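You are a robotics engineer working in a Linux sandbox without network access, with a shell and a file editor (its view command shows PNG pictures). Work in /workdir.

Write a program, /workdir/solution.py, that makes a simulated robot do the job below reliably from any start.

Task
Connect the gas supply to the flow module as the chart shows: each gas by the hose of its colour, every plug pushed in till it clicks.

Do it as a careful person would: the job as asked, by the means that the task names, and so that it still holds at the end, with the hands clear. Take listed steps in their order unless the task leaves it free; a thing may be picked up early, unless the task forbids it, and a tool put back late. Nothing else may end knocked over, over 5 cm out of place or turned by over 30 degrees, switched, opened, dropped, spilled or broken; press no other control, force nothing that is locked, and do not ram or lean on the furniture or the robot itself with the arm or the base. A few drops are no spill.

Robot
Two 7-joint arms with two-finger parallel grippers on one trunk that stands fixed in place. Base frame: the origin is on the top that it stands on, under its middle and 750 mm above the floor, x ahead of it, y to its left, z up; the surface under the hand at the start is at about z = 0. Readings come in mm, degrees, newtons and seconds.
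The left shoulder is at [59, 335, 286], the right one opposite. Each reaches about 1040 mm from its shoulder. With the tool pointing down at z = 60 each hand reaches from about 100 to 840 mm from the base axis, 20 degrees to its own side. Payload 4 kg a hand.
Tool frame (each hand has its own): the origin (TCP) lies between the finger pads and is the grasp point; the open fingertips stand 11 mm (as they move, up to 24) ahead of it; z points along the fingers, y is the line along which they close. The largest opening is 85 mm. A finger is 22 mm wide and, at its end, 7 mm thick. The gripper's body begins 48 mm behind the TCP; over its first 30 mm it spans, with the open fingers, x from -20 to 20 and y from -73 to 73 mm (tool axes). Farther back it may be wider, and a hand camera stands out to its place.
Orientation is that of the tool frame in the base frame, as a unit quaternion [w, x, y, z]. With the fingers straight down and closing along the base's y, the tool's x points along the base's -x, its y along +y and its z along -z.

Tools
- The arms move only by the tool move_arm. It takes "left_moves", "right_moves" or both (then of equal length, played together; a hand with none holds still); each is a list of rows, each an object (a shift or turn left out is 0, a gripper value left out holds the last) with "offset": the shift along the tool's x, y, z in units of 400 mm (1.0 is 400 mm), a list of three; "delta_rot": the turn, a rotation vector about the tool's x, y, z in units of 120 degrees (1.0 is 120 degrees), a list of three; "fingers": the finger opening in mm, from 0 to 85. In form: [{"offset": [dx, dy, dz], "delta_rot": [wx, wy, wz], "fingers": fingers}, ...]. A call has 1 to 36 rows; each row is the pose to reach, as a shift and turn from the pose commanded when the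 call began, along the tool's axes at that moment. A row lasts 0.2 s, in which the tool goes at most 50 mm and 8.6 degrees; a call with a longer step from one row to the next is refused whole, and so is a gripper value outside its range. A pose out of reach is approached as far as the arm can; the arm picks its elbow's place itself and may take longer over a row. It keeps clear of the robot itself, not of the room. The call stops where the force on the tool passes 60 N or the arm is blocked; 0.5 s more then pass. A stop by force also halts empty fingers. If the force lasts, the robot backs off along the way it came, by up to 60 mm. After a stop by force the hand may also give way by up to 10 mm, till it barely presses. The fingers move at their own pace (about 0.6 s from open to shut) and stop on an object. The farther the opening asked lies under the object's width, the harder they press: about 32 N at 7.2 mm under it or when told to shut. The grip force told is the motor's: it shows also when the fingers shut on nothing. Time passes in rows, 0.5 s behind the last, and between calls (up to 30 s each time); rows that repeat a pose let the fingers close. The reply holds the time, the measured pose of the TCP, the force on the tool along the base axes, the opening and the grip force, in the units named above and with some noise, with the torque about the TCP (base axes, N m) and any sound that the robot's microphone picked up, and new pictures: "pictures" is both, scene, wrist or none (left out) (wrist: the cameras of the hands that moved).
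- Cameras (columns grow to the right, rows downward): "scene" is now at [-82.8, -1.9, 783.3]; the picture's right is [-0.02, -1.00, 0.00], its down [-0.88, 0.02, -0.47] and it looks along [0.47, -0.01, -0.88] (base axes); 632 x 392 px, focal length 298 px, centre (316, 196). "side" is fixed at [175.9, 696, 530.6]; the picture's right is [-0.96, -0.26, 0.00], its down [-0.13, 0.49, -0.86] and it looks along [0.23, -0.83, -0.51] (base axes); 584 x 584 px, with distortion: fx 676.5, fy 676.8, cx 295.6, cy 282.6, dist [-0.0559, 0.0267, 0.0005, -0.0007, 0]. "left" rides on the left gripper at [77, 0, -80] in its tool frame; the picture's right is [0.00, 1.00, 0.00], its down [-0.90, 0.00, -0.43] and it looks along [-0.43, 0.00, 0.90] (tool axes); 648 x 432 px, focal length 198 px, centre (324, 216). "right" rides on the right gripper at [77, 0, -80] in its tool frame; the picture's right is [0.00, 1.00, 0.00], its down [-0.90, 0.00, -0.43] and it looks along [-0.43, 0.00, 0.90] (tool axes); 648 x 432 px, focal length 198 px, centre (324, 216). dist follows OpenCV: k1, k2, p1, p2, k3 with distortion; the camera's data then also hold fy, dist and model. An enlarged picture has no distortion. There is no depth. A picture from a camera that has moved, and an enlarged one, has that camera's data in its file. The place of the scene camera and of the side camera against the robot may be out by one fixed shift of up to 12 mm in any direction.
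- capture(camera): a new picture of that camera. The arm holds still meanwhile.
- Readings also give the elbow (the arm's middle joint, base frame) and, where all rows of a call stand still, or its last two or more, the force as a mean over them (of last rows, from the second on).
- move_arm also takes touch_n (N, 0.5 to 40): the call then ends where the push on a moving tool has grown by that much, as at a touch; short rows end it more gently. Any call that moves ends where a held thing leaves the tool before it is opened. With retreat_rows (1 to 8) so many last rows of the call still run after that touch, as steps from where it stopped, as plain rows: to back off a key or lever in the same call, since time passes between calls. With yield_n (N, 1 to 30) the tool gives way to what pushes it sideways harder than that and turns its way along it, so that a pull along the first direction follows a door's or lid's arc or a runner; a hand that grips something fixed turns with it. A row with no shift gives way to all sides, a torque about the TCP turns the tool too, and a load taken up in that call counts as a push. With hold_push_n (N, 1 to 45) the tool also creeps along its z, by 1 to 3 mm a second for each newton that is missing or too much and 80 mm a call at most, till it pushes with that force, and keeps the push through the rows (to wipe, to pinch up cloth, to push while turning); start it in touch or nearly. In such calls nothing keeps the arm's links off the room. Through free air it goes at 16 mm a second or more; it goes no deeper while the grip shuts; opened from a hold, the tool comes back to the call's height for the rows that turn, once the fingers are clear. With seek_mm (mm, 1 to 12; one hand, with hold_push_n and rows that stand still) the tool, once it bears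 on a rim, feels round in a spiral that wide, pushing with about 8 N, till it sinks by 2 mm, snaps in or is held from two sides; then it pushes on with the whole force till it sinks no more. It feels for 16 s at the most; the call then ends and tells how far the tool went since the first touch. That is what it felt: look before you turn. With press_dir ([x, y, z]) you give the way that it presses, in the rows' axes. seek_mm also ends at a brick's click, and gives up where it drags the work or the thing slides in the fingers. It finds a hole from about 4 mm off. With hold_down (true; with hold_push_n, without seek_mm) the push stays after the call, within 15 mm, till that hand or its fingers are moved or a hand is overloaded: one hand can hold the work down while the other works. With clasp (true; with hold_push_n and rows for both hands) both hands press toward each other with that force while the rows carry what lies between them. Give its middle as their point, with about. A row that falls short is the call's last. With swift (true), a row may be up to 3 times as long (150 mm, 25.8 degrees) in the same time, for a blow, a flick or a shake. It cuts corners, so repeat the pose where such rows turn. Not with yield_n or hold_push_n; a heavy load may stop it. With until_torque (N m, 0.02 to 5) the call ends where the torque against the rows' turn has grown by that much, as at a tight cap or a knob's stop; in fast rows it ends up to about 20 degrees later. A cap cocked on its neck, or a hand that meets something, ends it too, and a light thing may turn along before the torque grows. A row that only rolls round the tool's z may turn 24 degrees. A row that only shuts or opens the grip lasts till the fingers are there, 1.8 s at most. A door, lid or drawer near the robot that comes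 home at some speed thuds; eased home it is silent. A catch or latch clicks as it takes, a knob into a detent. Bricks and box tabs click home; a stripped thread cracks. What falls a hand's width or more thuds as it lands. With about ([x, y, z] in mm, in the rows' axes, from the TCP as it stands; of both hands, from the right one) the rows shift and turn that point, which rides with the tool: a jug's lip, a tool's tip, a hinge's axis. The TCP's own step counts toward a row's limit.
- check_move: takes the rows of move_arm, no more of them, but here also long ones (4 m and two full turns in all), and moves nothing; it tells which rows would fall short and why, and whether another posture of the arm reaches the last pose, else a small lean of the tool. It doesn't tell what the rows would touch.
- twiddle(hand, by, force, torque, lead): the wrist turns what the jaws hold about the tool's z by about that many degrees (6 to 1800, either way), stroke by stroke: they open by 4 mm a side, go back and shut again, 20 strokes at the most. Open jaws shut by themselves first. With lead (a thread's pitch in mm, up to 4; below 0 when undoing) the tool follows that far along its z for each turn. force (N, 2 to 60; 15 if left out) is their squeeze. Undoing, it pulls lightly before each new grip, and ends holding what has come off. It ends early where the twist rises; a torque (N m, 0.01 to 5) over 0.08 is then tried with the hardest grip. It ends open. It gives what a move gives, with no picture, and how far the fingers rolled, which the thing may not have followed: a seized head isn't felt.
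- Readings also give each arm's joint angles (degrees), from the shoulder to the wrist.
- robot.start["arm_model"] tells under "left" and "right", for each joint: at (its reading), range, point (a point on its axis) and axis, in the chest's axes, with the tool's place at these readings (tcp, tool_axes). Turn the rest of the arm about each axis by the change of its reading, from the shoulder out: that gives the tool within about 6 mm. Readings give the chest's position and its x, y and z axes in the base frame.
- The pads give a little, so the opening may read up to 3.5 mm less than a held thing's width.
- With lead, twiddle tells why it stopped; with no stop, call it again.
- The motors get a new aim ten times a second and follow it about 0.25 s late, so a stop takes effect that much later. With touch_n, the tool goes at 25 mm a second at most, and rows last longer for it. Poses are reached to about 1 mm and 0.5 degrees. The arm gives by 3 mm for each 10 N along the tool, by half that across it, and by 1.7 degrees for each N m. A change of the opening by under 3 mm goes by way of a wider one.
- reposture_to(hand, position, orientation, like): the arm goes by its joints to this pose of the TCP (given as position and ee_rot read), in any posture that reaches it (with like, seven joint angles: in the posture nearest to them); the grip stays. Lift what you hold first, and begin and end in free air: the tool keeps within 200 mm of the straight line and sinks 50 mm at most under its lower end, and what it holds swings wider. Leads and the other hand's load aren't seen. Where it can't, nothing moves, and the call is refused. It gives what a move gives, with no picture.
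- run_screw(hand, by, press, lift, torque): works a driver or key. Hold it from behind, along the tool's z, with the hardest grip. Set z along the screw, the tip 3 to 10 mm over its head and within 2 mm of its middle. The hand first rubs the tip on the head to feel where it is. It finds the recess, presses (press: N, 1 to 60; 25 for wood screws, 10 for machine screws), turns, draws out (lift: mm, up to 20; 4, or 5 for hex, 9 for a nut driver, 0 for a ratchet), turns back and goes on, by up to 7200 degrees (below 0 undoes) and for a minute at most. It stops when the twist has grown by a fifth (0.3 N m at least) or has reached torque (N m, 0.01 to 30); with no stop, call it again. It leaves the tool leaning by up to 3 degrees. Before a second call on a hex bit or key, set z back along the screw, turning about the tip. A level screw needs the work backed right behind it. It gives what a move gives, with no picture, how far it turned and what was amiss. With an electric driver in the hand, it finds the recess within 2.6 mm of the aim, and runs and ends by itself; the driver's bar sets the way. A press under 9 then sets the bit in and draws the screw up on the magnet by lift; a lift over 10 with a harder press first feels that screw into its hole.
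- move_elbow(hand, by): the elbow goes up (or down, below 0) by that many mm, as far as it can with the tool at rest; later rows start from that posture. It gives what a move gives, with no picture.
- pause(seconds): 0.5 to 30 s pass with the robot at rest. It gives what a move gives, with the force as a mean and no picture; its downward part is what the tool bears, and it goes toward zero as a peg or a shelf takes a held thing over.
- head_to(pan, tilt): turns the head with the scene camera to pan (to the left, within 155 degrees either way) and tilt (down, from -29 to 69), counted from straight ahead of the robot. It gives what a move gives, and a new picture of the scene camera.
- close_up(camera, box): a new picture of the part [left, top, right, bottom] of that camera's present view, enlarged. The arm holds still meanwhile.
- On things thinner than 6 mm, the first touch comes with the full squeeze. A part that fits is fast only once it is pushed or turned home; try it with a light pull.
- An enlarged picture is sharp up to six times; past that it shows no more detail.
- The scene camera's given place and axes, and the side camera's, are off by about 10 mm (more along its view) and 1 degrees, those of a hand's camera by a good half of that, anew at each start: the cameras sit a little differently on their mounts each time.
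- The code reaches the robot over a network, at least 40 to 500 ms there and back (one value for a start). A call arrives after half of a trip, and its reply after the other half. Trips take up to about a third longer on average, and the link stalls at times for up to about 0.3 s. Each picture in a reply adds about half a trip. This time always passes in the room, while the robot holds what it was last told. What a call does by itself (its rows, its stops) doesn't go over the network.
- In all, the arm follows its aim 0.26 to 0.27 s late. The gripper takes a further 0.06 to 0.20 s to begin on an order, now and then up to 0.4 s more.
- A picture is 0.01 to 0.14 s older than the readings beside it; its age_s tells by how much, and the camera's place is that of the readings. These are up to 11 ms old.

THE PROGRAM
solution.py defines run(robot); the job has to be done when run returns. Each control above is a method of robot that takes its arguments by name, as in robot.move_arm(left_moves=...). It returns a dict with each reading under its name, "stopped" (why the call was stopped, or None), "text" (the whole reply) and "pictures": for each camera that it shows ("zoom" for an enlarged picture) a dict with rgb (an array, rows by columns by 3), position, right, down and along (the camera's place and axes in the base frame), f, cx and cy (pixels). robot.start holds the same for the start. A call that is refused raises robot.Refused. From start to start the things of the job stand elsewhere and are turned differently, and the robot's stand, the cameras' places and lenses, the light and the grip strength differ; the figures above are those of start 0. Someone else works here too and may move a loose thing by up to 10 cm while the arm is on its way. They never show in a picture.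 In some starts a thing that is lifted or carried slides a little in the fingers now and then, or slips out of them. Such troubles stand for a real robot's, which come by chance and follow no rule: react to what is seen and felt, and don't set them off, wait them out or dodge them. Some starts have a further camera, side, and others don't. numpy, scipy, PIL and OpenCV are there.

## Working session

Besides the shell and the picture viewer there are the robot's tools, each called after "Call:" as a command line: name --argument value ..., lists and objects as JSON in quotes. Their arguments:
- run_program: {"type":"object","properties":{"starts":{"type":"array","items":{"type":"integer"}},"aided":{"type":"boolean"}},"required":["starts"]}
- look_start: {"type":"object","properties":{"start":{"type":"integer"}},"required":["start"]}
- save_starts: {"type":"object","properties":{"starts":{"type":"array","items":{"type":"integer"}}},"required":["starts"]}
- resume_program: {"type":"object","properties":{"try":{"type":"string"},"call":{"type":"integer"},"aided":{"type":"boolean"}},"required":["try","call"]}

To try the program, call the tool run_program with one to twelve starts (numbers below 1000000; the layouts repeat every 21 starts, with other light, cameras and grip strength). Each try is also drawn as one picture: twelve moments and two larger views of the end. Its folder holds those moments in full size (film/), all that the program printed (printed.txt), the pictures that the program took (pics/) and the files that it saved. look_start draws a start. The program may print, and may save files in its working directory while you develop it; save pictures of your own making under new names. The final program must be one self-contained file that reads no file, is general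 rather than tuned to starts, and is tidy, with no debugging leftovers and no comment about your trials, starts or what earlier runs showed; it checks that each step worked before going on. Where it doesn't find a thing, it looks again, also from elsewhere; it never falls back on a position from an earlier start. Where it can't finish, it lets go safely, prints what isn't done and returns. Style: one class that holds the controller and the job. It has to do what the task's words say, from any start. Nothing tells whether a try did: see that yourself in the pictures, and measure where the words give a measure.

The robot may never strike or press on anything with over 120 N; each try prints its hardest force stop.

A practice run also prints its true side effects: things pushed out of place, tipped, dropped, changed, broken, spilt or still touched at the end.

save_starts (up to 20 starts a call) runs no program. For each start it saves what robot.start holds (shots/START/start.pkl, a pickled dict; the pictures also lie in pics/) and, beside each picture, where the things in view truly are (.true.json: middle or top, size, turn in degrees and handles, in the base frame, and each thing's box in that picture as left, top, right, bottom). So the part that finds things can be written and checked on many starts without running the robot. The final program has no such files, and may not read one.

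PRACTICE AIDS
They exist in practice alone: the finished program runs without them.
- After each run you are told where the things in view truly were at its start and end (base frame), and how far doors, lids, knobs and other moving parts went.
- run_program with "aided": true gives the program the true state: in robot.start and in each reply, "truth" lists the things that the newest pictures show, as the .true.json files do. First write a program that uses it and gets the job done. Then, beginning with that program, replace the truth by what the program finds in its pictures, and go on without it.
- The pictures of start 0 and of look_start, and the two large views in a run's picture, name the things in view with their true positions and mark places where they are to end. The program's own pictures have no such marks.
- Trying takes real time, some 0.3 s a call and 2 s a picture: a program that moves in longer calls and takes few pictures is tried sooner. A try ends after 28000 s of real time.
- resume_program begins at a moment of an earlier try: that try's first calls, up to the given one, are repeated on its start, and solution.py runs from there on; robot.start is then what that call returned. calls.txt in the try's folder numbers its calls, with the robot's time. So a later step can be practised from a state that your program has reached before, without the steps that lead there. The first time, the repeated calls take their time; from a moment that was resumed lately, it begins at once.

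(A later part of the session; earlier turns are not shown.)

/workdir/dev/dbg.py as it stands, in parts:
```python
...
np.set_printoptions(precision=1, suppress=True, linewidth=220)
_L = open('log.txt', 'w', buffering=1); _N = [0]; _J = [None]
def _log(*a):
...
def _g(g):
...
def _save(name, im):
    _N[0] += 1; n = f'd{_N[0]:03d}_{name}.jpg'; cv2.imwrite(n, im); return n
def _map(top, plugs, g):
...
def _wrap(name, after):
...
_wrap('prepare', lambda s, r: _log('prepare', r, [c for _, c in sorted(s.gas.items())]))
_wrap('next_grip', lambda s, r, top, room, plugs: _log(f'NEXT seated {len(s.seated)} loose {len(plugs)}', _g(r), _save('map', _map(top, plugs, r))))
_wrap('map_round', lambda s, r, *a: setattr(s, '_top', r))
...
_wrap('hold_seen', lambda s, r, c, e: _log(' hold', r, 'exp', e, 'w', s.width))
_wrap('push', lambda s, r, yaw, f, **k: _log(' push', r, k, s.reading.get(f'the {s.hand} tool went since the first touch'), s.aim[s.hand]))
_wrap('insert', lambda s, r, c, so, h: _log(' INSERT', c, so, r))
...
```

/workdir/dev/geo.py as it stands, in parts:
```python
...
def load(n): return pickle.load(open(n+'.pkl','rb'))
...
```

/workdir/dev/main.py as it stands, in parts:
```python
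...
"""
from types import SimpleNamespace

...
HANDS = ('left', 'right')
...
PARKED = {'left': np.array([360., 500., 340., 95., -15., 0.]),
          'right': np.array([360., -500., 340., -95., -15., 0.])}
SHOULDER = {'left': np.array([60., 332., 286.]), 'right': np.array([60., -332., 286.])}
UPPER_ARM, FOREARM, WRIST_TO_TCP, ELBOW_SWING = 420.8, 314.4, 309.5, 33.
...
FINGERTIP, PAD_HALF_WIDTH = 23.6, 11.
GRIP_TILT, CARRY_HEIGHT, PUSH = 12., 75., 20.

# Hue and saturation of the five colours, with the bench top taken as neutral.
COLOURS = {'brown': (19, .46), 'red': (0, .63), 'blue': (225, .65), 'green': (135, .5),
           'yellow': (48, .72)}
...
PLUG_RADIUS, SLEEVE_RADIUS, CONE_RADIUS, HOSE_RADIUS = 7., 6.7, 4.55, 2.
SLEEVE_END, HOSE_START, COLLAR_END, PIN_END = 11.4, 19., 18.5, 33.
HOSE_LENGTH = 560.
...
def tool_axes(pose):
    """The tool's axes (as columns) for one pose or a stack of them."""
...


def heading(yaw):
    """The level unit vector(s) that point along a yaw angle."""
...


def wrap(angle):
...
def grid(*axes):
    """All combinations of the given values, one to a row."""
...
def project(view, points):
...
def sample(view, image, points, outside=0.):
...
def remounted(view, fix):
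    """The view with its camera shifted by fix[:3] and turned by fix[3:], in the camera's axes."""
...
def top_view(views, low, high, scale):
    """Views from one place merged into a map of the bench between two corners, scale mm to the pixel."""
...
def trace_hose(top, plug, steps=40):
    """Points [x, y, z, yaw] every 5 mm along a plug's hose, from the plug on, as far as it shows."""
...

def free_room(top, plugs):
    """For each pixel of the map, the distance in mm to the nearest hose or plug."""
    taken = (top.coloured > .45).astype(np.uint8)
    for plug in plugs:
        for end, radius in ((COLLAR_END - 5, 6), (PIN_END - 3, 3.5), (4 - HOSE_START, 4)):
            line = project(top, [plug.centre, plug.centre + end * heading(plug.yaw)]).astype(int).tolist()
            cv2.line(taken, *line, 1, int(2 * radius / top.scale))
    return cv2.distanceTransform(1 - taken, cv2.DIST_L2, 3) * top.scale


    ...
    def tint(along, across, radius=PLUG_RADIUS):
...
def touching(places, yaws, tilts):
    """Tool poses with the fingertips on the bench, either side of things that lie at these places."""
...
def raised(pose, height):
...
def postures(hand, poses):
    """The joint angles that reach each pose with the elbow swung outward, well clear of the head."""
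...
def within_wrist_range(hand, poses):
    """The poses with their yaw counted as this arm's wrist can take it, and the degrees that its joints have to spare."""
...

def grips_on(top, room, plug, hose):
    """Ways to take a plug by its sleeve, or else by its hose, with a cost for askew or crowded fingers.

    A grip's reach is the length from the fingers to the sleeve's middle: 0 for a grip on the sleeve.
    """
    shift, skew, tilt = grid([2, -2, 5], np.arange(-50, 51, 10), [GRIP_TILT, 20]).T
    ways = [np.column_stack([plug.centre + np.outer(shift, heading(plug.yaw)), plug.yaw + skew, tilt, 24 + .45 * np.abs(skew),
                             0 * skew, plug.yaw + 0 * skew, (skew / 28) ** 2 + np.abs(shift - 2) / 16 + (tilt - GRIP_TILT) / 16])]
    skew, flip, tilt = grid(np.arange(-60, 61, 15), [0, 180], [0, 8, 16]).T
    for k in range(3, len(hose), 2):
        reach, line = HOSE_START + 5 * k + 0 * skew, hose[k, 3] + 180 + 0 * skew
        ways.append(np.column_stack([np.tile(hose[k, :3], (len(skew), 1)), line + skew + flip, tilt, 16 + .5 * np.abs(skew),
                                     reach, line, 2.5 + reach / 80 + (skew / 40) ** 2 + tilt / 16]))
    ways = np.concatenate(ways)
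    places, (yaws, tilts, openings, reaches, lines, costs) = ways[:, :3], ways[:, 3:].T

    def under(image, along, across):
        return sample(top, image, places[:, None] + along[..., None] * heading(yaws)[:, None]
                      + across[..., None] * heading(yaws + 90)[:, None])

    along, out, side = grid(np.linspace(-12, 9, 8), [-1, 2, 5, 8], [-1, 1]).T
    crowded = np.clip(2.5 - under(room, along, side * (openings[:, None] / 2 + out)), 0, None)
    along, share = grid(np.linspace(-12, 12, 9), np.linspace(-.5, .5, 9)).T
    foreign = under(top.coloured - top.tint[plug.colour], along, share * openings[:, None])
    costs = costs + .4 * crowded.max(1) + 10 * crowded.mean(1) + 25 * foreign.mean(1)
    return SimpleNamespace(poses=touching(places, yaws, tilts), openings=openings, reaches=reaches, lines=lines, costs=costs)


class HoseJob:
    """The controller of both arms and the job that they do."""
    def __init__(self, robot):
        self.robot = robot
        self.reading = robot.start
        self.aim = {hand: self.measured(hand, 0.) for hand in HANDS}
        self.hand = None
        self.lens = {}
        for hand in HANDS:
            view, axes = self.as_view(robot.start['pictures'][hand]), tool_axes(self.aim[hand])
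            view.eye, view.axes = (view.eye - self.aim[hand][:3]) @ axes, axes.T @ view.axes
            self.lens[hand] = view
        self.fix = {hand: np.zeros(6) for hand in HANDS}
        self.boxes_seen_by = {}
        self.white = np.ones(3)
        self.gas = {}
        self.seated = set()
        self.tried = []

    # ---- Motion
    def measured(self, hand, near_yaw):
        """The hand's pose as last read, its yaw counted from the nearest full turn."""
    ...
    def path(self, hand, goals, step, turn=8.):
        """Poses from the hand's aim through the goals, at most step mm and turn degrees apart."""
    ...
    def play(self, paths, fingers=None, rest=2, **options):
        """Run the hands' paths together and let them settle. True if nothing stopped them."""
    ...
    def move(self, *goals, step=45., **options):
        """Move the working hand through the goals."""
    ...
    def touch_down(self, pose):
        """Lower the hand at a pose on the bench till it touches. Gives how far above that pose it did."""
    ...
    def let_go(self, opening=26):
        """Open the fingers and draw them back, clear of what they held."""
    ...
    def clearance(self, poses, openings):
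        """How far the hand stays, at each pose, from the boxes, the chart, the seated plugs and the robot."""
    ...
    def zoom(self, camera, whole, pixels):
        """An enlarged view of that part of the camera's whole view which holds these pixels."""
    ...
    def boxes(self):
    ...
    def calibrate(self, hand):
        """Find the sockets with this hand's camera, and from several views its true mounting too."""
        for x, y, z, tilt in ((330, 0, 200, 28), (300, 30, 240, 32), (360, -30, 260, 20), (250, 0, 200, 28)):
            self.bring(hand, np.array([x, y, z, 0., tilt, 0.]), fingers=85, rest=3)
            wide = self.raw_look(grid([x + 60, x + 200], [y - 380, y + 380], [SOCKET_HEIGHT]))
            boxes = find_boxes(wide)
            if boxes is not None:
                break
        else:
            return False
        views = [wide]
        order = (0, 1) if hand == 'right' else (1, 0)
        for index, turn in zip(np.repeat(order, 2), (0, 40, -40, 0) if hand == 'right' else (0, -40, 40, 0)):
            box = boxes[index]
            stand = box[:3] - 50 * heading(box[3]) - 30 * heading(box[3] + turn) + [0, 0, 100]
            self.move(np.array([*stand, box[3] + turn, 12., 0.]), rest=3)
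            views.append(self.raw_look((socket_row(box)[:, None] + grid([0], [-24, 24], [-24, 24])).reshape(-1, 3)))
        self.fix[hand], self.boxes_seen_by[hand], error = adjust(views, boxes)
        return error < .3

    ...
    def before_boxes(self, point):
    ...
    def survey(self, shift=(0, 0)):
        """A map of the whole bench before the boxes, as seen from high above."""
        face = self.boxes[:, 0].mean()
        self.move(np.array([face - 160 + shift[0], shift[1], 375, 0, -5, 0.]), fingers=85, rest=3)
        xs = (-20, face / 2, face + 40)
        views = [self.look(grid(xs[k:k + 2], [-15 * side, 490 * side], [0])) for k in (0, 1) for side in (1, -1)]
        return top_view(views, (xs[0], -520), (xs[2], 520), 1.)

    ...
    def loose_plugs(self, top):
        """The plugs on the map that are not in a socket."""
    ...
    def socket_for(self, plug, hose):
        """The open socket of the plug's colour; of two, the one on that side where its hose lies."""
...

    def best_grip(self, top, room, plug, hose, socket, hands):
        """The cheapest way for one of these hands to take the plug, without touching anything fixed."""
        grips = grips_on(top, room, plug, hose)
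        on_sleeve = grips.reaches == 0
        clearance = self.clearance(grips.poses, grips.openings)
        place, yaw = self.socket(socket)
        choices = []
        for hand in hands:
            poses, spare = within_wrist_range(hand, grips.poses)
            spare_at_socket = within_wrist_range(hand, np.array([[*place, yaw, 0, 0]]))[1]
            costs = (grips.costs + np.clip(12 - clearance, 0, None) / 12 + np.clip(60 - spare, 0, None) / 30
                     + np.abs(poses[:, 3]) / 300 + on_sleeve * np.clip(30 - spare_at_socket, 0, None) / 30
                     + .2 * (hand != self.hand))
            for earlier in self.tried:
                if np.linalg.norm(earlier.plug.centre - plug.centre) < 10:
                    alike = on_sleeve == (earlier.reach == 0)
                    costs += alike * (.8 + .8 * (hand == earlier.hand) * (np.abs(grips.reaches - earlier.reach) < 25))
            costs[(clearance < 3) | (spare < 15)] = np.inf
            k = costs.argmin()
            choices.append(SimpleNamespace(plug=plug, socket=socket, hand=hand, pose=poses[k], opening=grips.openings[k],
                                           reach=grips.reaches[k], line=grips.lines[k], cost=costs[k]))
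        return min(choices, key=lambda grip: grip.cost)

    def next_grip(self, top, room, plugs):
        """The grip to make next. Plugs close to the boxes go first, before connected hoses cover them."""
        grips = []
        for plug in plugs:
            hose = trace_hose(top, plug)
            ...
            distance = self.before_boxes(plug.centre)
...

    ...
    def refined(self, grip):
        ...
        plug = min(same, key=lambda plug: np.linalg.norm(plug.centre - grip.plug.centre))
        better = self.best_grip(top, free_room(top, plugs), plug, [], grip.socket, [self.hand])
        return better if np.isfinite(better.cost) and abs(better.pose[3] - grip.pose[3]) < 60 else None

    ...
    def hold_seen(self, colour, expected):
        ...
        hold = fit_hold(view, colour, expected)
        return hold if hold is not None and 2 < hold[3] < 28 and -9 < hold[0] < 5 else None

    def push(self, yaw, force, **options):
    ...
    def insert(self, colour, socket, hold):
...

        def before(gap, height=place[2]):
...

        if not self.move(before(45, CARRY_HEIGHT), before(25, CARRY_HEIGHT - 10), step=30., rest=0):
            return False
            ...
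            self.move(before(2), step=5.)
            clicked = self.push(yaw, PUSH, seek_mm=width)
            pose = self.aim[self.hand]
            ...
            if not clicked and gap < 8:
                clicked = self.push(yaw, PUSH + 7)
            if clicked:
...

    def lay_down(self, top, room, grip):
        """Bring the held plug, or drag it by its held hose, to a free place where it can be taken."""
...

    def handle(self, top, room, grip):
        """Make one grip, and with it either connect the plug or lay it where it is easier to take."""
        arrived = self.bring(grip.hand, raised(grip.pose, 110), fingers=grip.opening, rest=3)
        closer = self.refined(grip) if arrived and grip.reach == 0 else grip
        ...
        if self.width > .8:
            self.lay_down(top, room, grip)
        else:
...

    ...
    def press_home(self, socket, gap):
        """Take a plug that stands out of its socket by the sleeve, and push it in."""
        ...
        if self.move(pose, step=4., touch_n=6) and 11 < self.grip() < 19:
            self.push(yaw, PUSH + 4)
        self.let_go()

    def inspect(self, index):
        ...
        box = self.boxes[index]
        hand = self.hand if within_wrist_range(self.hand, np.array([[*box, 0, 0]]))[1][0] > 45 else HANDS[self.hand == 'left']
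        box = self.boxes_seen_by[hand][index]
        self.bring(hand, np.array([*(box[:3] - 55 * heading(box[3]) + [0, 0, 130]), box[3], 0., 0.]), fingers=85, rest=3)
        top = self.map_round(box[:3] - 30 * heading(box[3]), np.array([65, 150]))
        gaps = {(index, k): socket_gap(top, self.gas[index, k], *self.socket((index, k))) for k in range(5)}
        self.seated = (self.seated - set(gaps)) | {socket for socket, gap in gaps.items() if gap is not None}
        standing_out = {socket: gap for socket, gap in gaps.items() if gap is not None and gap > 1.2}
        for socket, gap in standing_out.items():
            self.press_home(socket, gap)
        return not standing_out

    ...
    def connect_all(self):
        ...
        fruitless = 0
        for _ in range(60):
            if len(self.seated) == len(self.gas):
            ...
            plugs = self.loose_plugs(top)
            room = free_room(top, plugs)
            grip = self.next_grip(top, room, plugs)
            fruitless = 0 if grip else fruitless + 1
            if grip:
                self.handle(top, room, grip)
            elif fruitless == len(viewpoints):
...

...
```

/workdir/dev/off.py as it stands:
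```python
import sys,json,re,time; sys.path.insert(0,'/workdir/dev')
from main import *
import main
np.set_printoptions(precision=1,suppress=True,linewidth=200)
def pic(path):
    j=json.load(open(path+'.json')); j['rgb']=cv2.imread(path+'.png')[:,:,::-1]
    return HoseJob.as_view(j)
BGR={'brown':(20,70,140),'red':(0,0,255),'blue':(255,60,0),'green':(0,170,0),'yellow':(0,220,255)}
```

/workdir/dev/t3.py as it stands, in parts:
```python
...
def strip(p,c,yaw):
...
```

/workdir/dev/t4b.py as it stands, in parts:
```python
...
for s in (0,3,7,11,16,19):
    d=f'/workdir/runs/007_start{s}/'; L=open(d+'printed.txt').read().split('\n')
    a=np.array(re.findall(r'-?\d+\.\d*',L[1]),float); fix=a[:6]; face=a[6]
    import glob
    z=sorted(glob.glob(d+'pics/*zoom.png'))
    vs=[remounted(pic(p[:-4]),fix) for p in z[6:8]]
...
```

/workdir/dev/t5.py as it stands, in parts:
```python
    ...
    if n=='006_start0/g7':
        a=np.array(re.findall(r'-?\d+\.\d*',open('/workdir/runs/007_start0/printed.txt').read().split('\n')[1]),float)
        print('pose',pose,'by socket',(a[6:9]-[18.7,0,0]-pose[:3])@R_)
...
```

View /tmp/a.png

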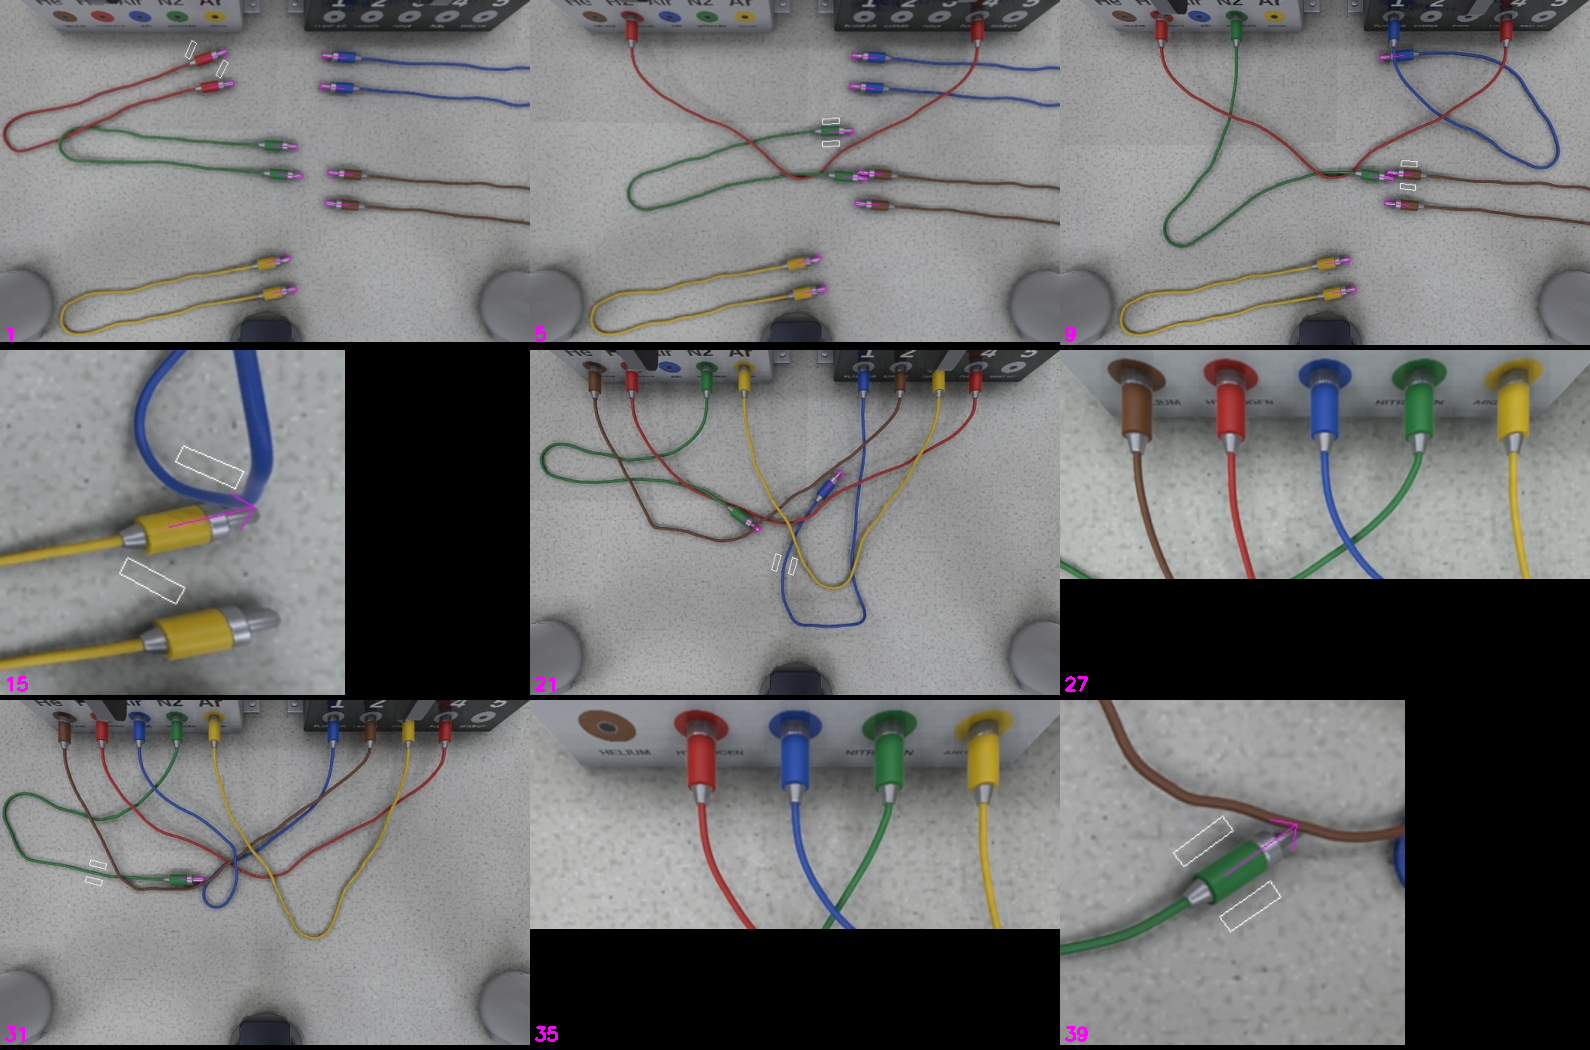

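```bash
cd /workdir/dev; cp main.py main_v2.py; cat > p1.py <<'EOF'
import re
s=open('main.py').read()
def rep(a,b,n=1):
    global s
    assert s.count(a)==n,(a,s.count(a)); s=s.replace(a,b)
def func(name,new,indent=''):
    global s
    m=re.search(r'^%sdef %s\(.*?(?=^%s(def |@|# ----)|^class |^def |\Z)'%(indent,name,indent),s,re.S|re.M); assert m,name
    s=s[:m.start()]+(new.strip('\n')+('\n\n' if indent else '\n\n\n') if new else '')+s[m.end():]
rep("""SHOULDER = {""","""READY = {'left': np.array([270., 120., 330., 50., -5., 0.]),
         'right': np.array([270., -120., 330., -50., -5., 0.])}
SHOULDER = {""")
rep("GRIP_TILT, CARRY_HEIGHT, PUSH = 12., 75., 20.","GRIP_TILT, CARRY_HEIGHT, PUSH, HARD_PUSH = 12., 75., 24., 30.")
func('free_room','''
def covered_by(top, plugs):
    """A map with ones where these plugs lie."""
    covered = np.zeros_like(top.coloured)
    for plug in plugs:
        for ends, radius in (((-7, COLLAR_END - 6), PLUG_RADIUS + 1), ((4 - HOSE_START, PIN_END - 3), 4.5)):
            line = project(top, plug.centre + np.outer(ends, heading(plug.yaw))).astype(int).tolist()
            cv2.line(covered, *line, 1, int(2 * radius / top.scale))
    return covered
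''')
func('grips_on','''
def grips_on(top, plug, hose, others):
    """Ways to take a plug by its sleeve, or else by its hose, with a cost for askew or crowded fingers.

    A grip's reach is the length from the fingers to the sleeve's middle: 0 for a grip on the sleeve.
    """
    shift, skew, tilt, gape = grid([1, -2.5, -6, -9.5, 4], np.arange(-50, 51, 10), [GRIP_TILT, 20], [19, 24, 32]).T
    awkward = (skew / 28) ** 2 + np.abs(shift - 1) / 12 + (tilt - GRIP_TILT) / 16 + np.abs(gape - 24) / 16
    ways = [np.column_stack([plug.centre + np.outer(shift, heading(plug.yaw)), plug.yaw + skew, tilt,
                             gape + .48 * np.abs(skew), 0 * skew, plug.yaw + 0 * skew, awkward])]
    skew, flip, tilt = grid(np.arange(-60, 61, 15), [0, 180], [0, 8, 16]).T
    for k in range(3, len(hose), 2):
        reach, line = HOSE_START + 5 * k + 0 * skew, hose[k, 3] + 180 + 0 * skew
        ways.append(np.column_stack([np.tile(hose[k, :3], (len(skew), 1)), line + skew + flip, tilt, 14 + .5 * np.abs(skew),
                                     reach, line, 3 + reach / 40 + (skew / 40) ** 2 + tilt / 16]))
    ways = np.concatenate(ways)
    places, (yaws, tilts, openings, reaches, lines, costs) = ways[:, :3], ways[:, 3:].T

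    def under(image, along, across, yaws=yaws):
        return sample(top, image, places[:, None] + along[..., None] * heading(yaws)[:, None]
                      + across[..., None] * heading(yaws + 90)[:, None])

    foreign, strictness = top.coloured - top.tint[plug.colour], np.where(reaches > 0, 4, 1)
    along, out, side = grid(np.linspace(-12, 9, 8), [0, 2.5, 5, 7.5], [-1, 1]).T
    on_hose, on_plug = (under(image, along, side * (openings[:, None] / 2 + out))
                        for image in (top.coloured, covered_by(top, others)))
    along, share = grid(np.linspace(-12, 12, 9), np.linspace(-.5, .5, 9)).T
    between = under(foreign, along, share * openings[:, None]).mean(1)
    crossing = under(foreign, *grid(np.linspace(-10, 10, 11), [-2, 0, 2]).T, lines).reshape(-1, 11, 3).mean(2).max(1)
    costs = (costs + strictness * (on_hose.max(1) + 3 * on_hose.mean(1) + 7 * between) + 6 * on_plug.max(1)
             + 4 * np.clip((crossing - .3) / .4, 0, 1))
    return SimpleNamespace(poses=touching(places, yaws, tilts), openings=openings, reaches=reaches, lines=lines, costs=costs)
''')
rep("""        self.boxes_seen_by = {}
""","""        self.pad_offset = dict.fromkeys(HANDS, 0.)
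        self.boxes_seen_by = {}
""")
func('bring','''
    def bring(self, hand, pose, fingers):
        """Make this the working hand and take it to a pose in free air, elbow outward. The other hand parks."""
        if hand != self.hand:
            goals = {hand: READY[hand], self.hand: PARKED.get(self.hand)}
            self.play({each: self.path(each, [goal], 45.) for each, goal in goals.items() if each}, rest=0)
            self.hand = hand
        above = raised(pose, max(170 - pose[2], 0))
        x, y, z, w = Rotation.from_matrix(tool_axes(above)).as_quat()
        with suppress(self.robot.Refused):
            self.reading = self.robot.reposture_to(hand=hand, position=above[:3].tolist(), orientation=[w, x, y, z],
                                                   like=postures(hand, above[None])[0].tolist())
            self.aim[hand] = self.measured(hand, pose[3])
        return self.move(pose, fingers=fingers, rest=3)
''','    ')
rep("from types import SimpleNamespace","from contextlib import suppress\nfrom types import SimpleNamespace")
rep("self.bring(hand, np.array([x, y, z, 0., tilt, 0.]), fingers=85, rest=3)","self.bring(hand, np.array([x, y, z, 0., tilt, 0.]), 85)")
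rep("self.move(np.array([face - 160 + shift[0], shift[1], 375, 0, -5, 0.]), fingers=85, rest=3)","self.bring(self.hand, np.array([face - 160 + shift[0], shift[1], 375, 0, -5, 0.]), 85)")
rep("""def best_grip(self, top, room, plug, hose, socket, hands):""","""def best_grip(self, top, plugs, plug, hose, socket, hands):""")
rep("grips = grips_on(top, room, plug, hose)","grips = grips_on(top, plug, hose, [other for other in plugs if other is not plug])")
rep("""            spare_at_socket = within_wrist_range(hand, np.array([[*place, yaw, 0, 0]]))[1]
""","""            spare_at_socket = within_wrist_range(hand, np.array([[*(place - 60 * heading(yaw)), yaw, GRIP_TILT, 0]]))[1]
""")
rep("on_sleeve * np.clip(30 - spare_at_socket, 0, None) / 30","on_sleeve * np.clip(40 - spare_at_socket, 0, 30) / 40")
func('next_grip','''
    def next_grip(self, top, plugs):
        """The grip to make next. Those plugs go first that connected hoses would cover: by the boxes, or midway."""
        midway = self.boxes[:, :2].mean(0) - [190, 0]
        by_boxes = [plug for plug in plugs if self.before_boxes(plug.centre) < 70]
        grips = []
        for plug in plugs:
            hose = trace_hose(top, plug)
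            grip = self.best_grip(top, plugs, plug, hose, self.socket_for(plug, hose), HANDS)
            central = max(1 - np.linalg.norm((plug.centre[:2] - midway) / [130, 220]), 0)
            second = any(self.gas[socket] == plug.colour for socket in self.seated)
            covers = any(np.linalg.norm(other.centre - self.socket(grip.socket)[0]) < 80 for other in by_boxes if other is not plug)
            grip.rank = (grip.cost / 2 + self.before_boxes(plug.centre) / 300 - 2 * central + .7 * second + 3 * covers
                         - 6 * any(plug is other for other in by_boxes) + 3 * max(1.4 - plug.score, 0))
            grips.append(grip)
        return min((grip for grip in grips if np.isfinite(grip.rank)), key=lambda grip: grip.rank, default=None)
''','    ')
rep("""        better = self.best_grip(top, free_room(top, plugs), plug, [], grip.socket, [self.hand])
""","""        better = self.best_grip(top, plugs, plug, [], grip.socket, [self.hand])
        better.pose[:3] -= self.pad_offset[self.hand] * heading(better.pose[3] + 90)
""")
rep("""        return hold if hold is not None and 2 < hold[3] < 28 and -9 < hold[0] < 5 else None
""","""        if hold is None or not (2 < hold[3] < 28 and -12.5 < hold[0] < 6.5):
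            return None
        self.pad_offset[self.hand] = hold[1]
        return hold
""")
func('push','''
    def push(self, yaw, force, search):
        """Push the held plug along its axis, feeling round that far for the hole. True if it clicked."""
        way = tool_axes(self.aim[self.hand]).T @ heading(yaw)
        self.play({self.hand: [self.aim[self.hand]]}, rest=1, hold_push_n=force, press_dir=way.tolist(), seek_mm=search)
        return 'snap' in str(self.reading.get('heard'))
''','    ')
rep("before(45, CARRY_HEIGHT), before(25, CARRY_HEIGHT - 10)","before(35, CARRY_HEIGHT), before(22, CARRY_HEIGHT - 10)")
rep("self.push(yaw, PUSH, seek_mm=width)","self.push(yaw, PUSH, width)")
rep("self.push(yaw, PUSH + 7)","self.push(yaw, HARD_PUSH, 1)")
rep("self.push(yaw, PUSH + 4)","self.push(yaw, HARD_PUSH, 1)")
func('lay_down','''
    def lay_down(self, top, grip):
        """Bring the held plug, or drag it by its held hose, to a free place nearby where it can be taken."""
        start = self.aim[self.hand]
        room = cv2.distanceTransform((top.coloured < .45).astype(np.uint8), cv2.DIST_L2, 3) * top.scale
        spots = grid(np.arange(110, self.boxes[:, 0].min() - 70, 10), np.arange(-340, 341, 10), [PLUG_RADIUS])
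        back = grip.plug.centre - spots
        way = np.linalg.norm(spots[:, :2] - start[:2], axis=1)
        lines = np.degrees(np.arctan2(back[:, 1], back[:, 0])) if grip.reach else np.clip(start[3], -45, 45) + 0 * way
        yaws = grip.pose[3] + np.clip(wrap(lines - grip.line), -80, 80) if grip.reach else lines
        poses, spare = within_wrist_range(self.hand, touching(spots, yaws, grip.pose[4] + 0 * yaws))
        ends = spots + grip.reach * heading(lines)
        free = np.min([sample(top, room, ends + along * heading(lines)) for along in (-12, 0, 12, 24)], 0)
        costs = way / 80 + np.abs(wrap(lines - grip.line)) / 120 - np.minimum(free, 22) / 6
        faults = [self.clearance(poses, 26) < 12, spare < 25, np.abs(poses[:, 3] - start[3]) > 200,
                  self.clearance(touching(ends, lines, GRIP_TILT + 0 * lines), 26) < 25,
                  np.linalg.norm(back, axis=1) < 1.35 * grip.reach]
        faults += [np.linalg.norm(spots - self.socket(socket)[0], axis=1) > HOSE_LENGTH - 70 - grip.reach
                   for socket in self.seated if self.gas[socket] == grip.plug.colour]
        pose = poses[(costs + np.array([100, 100, 100, 10, 5, 100][:len(faults)]) @ faults).argmin()]
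        height = max(start[2] - pose[2], 20) if grip.reach else CARRY_HEIGHT - PLUG_RADIUS
        self.move(raised(start, pose[2] + height - start[2]), step=20., rest=0)
        if not self.move(raised(pose, height), step=8., rest=1, touch_n=5):
            stopped = raised(self.aim[self.hand], -height)
            pose = stopped if self.clearance(stopped[None], 26)[0] > 3 else None
        if pose is not None and self.width > .8:
            self.touch_down(pose)
            self.move(raised(self.aim[self.hand], 1), rest=0)
        self.let_go()
''','    ')
rep("def handle(self, top, room, grip):","def handle(self, top, grip):")
rep("arrived = self.bring(grip.hand, raised(grip.pose, 110), fingers=grip.opening, rest=3)","arrived = self.bring(grip.hand, raised(grip.pose, 110), grip.opening)")
rep("self.lay_down(top, room, grip)","self.lay_down(top, grip)")
rep("""        hand = self.hand if within_wrist_range(self.hand, np.array([[*box, 0, 0]]))[1][0] > 45 else HANDS[self.hand == 'left']
        box = self.boxes_seen_by[hand][index]
        self.bring(hand, np.array([*(box[:3] - 55 * heading(box[3]) + [0, 0, 130]), box[3], 0., 0.]), fingers=85, rest=3)
""","""        self.bring(self.hand, np.array([*(box[:3] - 55 * heading(box[3]) + [0, 0, 130]), box[3], 0., 0.]), 85)
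""")
rep("""if gap is not None and gap > 1.2}
        for socket, gap in standing_out.items():
            self.press_home(socket, gap)
""","""
                        if gap is not None and gap > (3.5 if socket in self.pressed else 1.8)}
        for socket, gap in standing_out.items():
            self.press_home(socket, gap)
            self.pressed.add(socket)
""")
s=s.replace("gaps.items() \n","gaps.items()\n")
rep("""        self.tried = []
""","""        self.pressed = set()
        self.tried = []
""")
rep("""            room = free_room(top, plugs)
            grip = self.next_grip(top, room, plugs)
""","""            grip = self.next_grip(top, plugs)
""")
rep("self.handle(top, room, grip)","self.handle(top, grip)")
rep("for _ in range(60):","for _ in range(MOST_STEPS):")
rep("\n# Hue and sat","MOST_STEPS = 40\n\n# Hue and sat")
open('main.py','w').write(s)
d=open('dbg.py').read()
d=d.replace("lambda s, r, top, room, plugs:","lambda s, r, top, plugs:").replace("lambda s, r, yaw, f, **k: _log(' push', r, k,","lambda s, r, yaw, f, k: _log(' push', r, f, k,")
d+="""MOST_STEPS = 24
_wrap('bring', lambda s, r, h, p, f: (r and np.abs(np.array(s.reading[h + '_joint angles']) - postures(h, p[None])[0]).max() < 30) or _log(' bring', r, h, p, s.reading[h + '_joint angles']))
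"""
open('dbg.py','w').write(d)
EOF
python p1.py && cat > t7.py <<'EOF'
from off import *
import pickle,glob
exec(open('dbg.py').read().replace("open('log.txt', 'w', buffering=1)","sys.stdout").replace("f'd{_N[0]:03d}","f'/tmp/d{_N[0]:03d}"))
for s in (0,3,7,11,16,19):
    class R: start=pickle.load(open(f'/workdir/shots/{s}/start.pkl','rb'))
    j=HoseJob(R); j.hand='left'
    d=f'/workdir/runs/007_start{s}/'; a=np.array(re.findall(r'-?\d+\.\d*',open(d+'printed.txt').read().split('\n')[1]),float)
    j.boxes_seen_by={h:a[6:14].reshape(2,4) for h in HANDS}
    for k,c in enumerate(COLOURS): j.gas[0,k]=j.gas[1,(1,3,0,4,2)[k]]=c
    vs=[remounted(pic(p[:-4]),a[:6]) for p in sorted(glob.glob(d+'pics/*zoom.png'))[6:8]]
    t=time.time(); top=top_view(vs,(-20,-520),(a[6]+40,520),1.); plugs=j.loose_plugs(top); g=j.next_grip(top,plugs); print(round(time.time()-t,1), j.boxes[0])
    if s in (0,16,7):
      for p in plugs:
        h=trace_hose(top,p); print('     ',_g(j.best_grip(top,plugs,p,h,j.socket_for(p,h),HANDS)))
    j.hand=g.hand; j.aim[g.hand]=g.pose; j.move=lambda *a,**k: print('  move',a) or True; j.let_go=lambda:0; j.touch_down=lambda p:0
    t=time.time(); j.lay_down(top,g); print(round(time.time()-t,1))
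EOF
python t7.py | cut -c1-170 | grep -v LAID
```

```text
[0] NEXT seated 0 loose 10 brown at [ 367.6 -207.5] yaw 82 sc 1.64 -> (1, 1) left reach -0 pose [ 363.5 -211.9   25.9   51.6   20.     0. ] open 38 cost 3.64 /tmp/d001_ma
2.0 [425.5 156.8  40.6   0. ]
      brown at [ 367.6 -207.5] yaw 82 sc 1.64 -> (1, 1) left reach -0 pose [ 363.5 -211.9   25.9   51.6   20.     0. ] open 38 cost 3.64
      brown at [ 325.6 -206.5] yaw 84 sc 1.62 -> (1, 1) left reach 0 pose [ 325.3 -209.4   25.4   84.    12.     0. ] open 19 cost 0.62
      red at [378.4 113.1] yaw -93 sc 1.67 -> (0, 1) right reach 0 pose [373.3 116.8  25.9 -43.   20.    0. ] open 48 cost 4.69
      red at [338.6 115.5] yaw -91 sc 1.65 -> (0, 1) right reach 0 pose [338.7 118.4  25.4 -91.2  12.    0. ] open 24 cost 0.68
      blue at [315.  -89.5] yaw 108 sc 1.66 -> (1, 0) left reach 0 pose [315.9 -92.3  25.4 108.   12.    0. ] open 24 cost 0.36
      blue at [ 276.4 -103.1] yaw 100 sc 1.66 -> (1, 0) left reach 0 pose [ 276.9 -106.    25.4   99.6   12.     0. ] open 24 cost 0.33
      green at [374.6 -13.5] yaw -107 sc 1.67 -> (0, 3) left reach 74 pose [369.1  53.8  23.6 -18.3   0.    0. ] open 29 cost 5.49
      green at [410.6 -26.9] yaw -104 sc 1.66 -> (0, 3) left reach 114 pose [362.3  59.4  23.6 -21.9   0.    0. ] open 22 cost 6.08
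      yellow at [192.4 -42.5] yaw -109 sc 1.66 -> (0, 4) right reach 0 pose [ 193.4  -39.8   25.4 -109.2   12.     0. ] open 24 cost 0.56
      yellow at [154.6 -29.7] yaw -109 sc 1.65 -> (0, 4) right reach 0 pose [ 155.6  -27.    25.4 -109.2   12.     0. ] open 24 cost 0.56
  move (array([ 363.5, -211.9,   93.9,   51.6,   20. ,    0. ]),)
  move (array([ 245.1, -194.9,   93.9,   45. ,   20. ,    0. ]),)
  move (array([ 363.5, -211.9,   26.9,   51.6,   20. ,    0. ]),)
0.1
[0] NEXT seated 0 loose 10 green at [416.3 -60.1] yaw -66 sc 1.57 -> (0, 3) left reach 0 pose [411.9 -56.1  25.9 -46.   20.    0. ] open 34 cost 1.16 /tmp/d002_map.jpg
1.8 [475.2 103.1  39.7  -0.1]
  move (array([411.9, -56.1,  93.9, -46. ,  20. ,   0. ]),)
  move (array([385.1, -75.1,  93.9, -45. ,  20. ,   0. ]),)
  move (array([411.9, -56.1,  26.9, -46. ,  20. ,   0. ]),)
0.1
[0] NEXT seated 0 loose 10 red at [372.   25.9] yaw -81 sc 1.62 -> (0, 1) left reach 0 pose [367.8  30.3  25.9 -51.   20.    0. ] open 38 cost 2.30 /tmp/d003_map.jpg
1.8 [426.1 104.8  39.8  -0.1]
      brown at [ 268.6 -212.5] yaw 56 sc 1.61 -> (1, 1) left reach 0 pose [ 266.9 -214.9   25.4   55.8   12.     0. ] open 24 cost 1.13
      brown at [ 234.6 -203.5] yaw 58 sc 1.60 -> (1, 1) left reach 0 pose [ 233.  -206.    25.4   58.2   12.     0. ] open 24 cost 0.19
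      red at [331.6  20.9] yaw -84 sc 1.64 -> (0, 1) right reach 0 pose [331.3  23.8  25.4 -84.   12.    0. ] open 24 cost 0.48
      red at [372.   25.9] yaw -81 sc 1.62 -> (0, 1) left reach 0 pose [367.8  30.3  25.9 -51.   20.    0. ] open 38 cost 2.30
      blue at [ 353.2 -155.5] yaw 62 sc 1.67 -> (1, 0) left reach 0 pose [ 351.8 -158.1   25.4   61.8   12.     0. ] open 24 cost 0.21
      blue at [ 312.  -128.1] yaw 54 sc 1.67 -> (1, 0) left reach 0 pose [ 310.3 -130.5   25.4   54.    12.     0. ] open 24 cost 0.18
      green at [166.6 -99.5] yaw -74 sc 1.61 -> (0, 3) left reach 0 pose [165.8 -96.7  25.4 -73.8  12.    0. ] open 24 cost 0.25
      green at [204.2 -90.1] yaw -75 sc 1.60 -> (0, 3) left reach 0 pose [202.8 -87.5  25.4 -65.   12.    0. ] open 29 cost 0.34
      yellow at [149.6   4.1] yaw -60 sc 1.63 -> (0, 4) right reach -0 pose [148.7   6.9  25.4 -70.   12.    0. ] open 29 cost 1.11
      yellow at [116.6 -16.1] yaw -56 sc 1.60 -> (0, 4) left reach 34 pose [102.8   9.7  25.7 149.7  16.    0. ] open 29 cost 5.91
  move (array([367.8,  30.3,  93.9, -51. ,  20. ,   0. ]),)
  move (array([345.1, -25.1,  93.9, -45. ,  20. ,   0. ]),)
  move (array([367.8,  30.3,  26.9, -51. ,  20. ,   0. ]),)
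0.1
[0] NEXT seated 0 loose 10 red at [383.4 104.5] yaw -65 sc 1.63 -> (0, 1) right reach 0 pose [378.2 107.5  25.9 -34.8  20.    0. ] open 38 cost 2.18 /tmp/d004_map.jpg
2.1 [424.3 154.   39.8   0. ]
  move (array([378.2, 107.5,  93.9, -34.8,  20. ,   0. ]),)
  move (array([304.3,  73.9,  93.9, -34.8,  20. ,   0. ]),)
  move (array([378.2, 107.5,  26.9, -34.8,  20. ,   0. ]),)
0.1
[0] NEXT seated 0 loose 10 red at [386.   81.1] yaw -72 sc 1.64 -> (0, 1) left reach 0 pose [380.5  83.8  25.9 -32.   20.    0. ] open 38 cost 2.98 /tmp/d005_map.jpg
2.5 [425.5 154.1  40.4   0. ]
      brown at [ 234.  -114.9] yaw 86 sc 1.64 -> (1, 1) left reach 0 pose [ 233.8 -117.8   25.4   85.8   12.     0. ] open 24 cost 0.29
      brown at [ 194.  -111.5] yaw 84 sc 1.62 -> (1, 1) left reach 0 pose [ 193.7 -114.4   25.4   84.    12.     0. ] open 24 cost 0.28
      red at [349.6  72.5] yaw -79 sc 1.67 -> (0, 1) right reach 0 pose [349.   75.3  25.4 -78.6  12.    0. ] open 24 cost 0.46
      red at [386.   81.1] yaw -72 sc 1.64 -> (0, 1) left reach 0 pose [380.5  83.8  25.9 -32.   20.    0. ] open 38 cost 2.98
      blue at [ 389.  -106.9] yaw 85 sc 1.69 -> (1, 0) left reach -0 pose [ 383.5 -109.9   25.9   35.2   20.     0. ] open 43 cost 4.79
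      blue at [ 348.4 -103.9] yaw 84 sc 1.68 -> (1, 0) left reach 0 pose [ 348.1 -106.8   25.4   84.    12.     0. ] open 24 cost 0.28
      green at [272.4 -10.5] yaw -94 sc 1.64 -> (0, 3) right reach 0 pose [272.6  -7.6  25.4 -93.6  12.    0. ] open 24 cost 0.51
      green at [234.6 -17.1] yaw -93 sc 1.64 -> (0, 3) right reach 0 pose [234.8 -14.2  25.4 -93.   12.    0. ] open 24 cost 0.51
      yellow at [116.6  -1.5] yaw -80 sc 1.60 -> (0, 4) right reach -0 pose [ 120.3    3.5   25.9 -120.4   20.     0. ] open 43 cost 3.14
      yellow at [77.  -9.5] yaw -81 sc 1.58 -> (0, 4) right reach 84 pose [ 61.9  78.4  25.7 -85.5  16.    0. ] open 14 cost 6.78
  move (array([380.5,  83.8,  93.9, -32. ,  20. ,   0. ]),)
  move (array([344.2,  33.7,  93.9, -32. ,  20. ,   0. ]),)
  move (array([380.5,  83.8,  26.9, -32. ,  20. ,   0. ]),)
0.1
[0] NEXT seated 0 loose 10 red at [425.6   7.5] yaw -107 sc 1.68 -> (0, 1) right reach 114 pose [417.4 115.7  23.6 -27.3   0.    0. ] open 29 cost 6.92 /tmp/d006_map.jpg
1.9 [475.1 154.1  40.    0.1]
  move (array([417.4, 115.7,  43.6, -27.3,   0. ,   0. ]),)
  move (array([330. , 150. ,  43.6, -26.1,   0. ,   0. ]),)
  move (array([417.4, 115.7,  24.6, -27.3,   0. ,   0. ]),)
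0.1
```

```bash
cd /workdir/dev; python -m pyflakes main.py 2>&1 | head; cat main.py dbg.py > ../solution.py
```

```text
python3.13: No module named pyflakes
```

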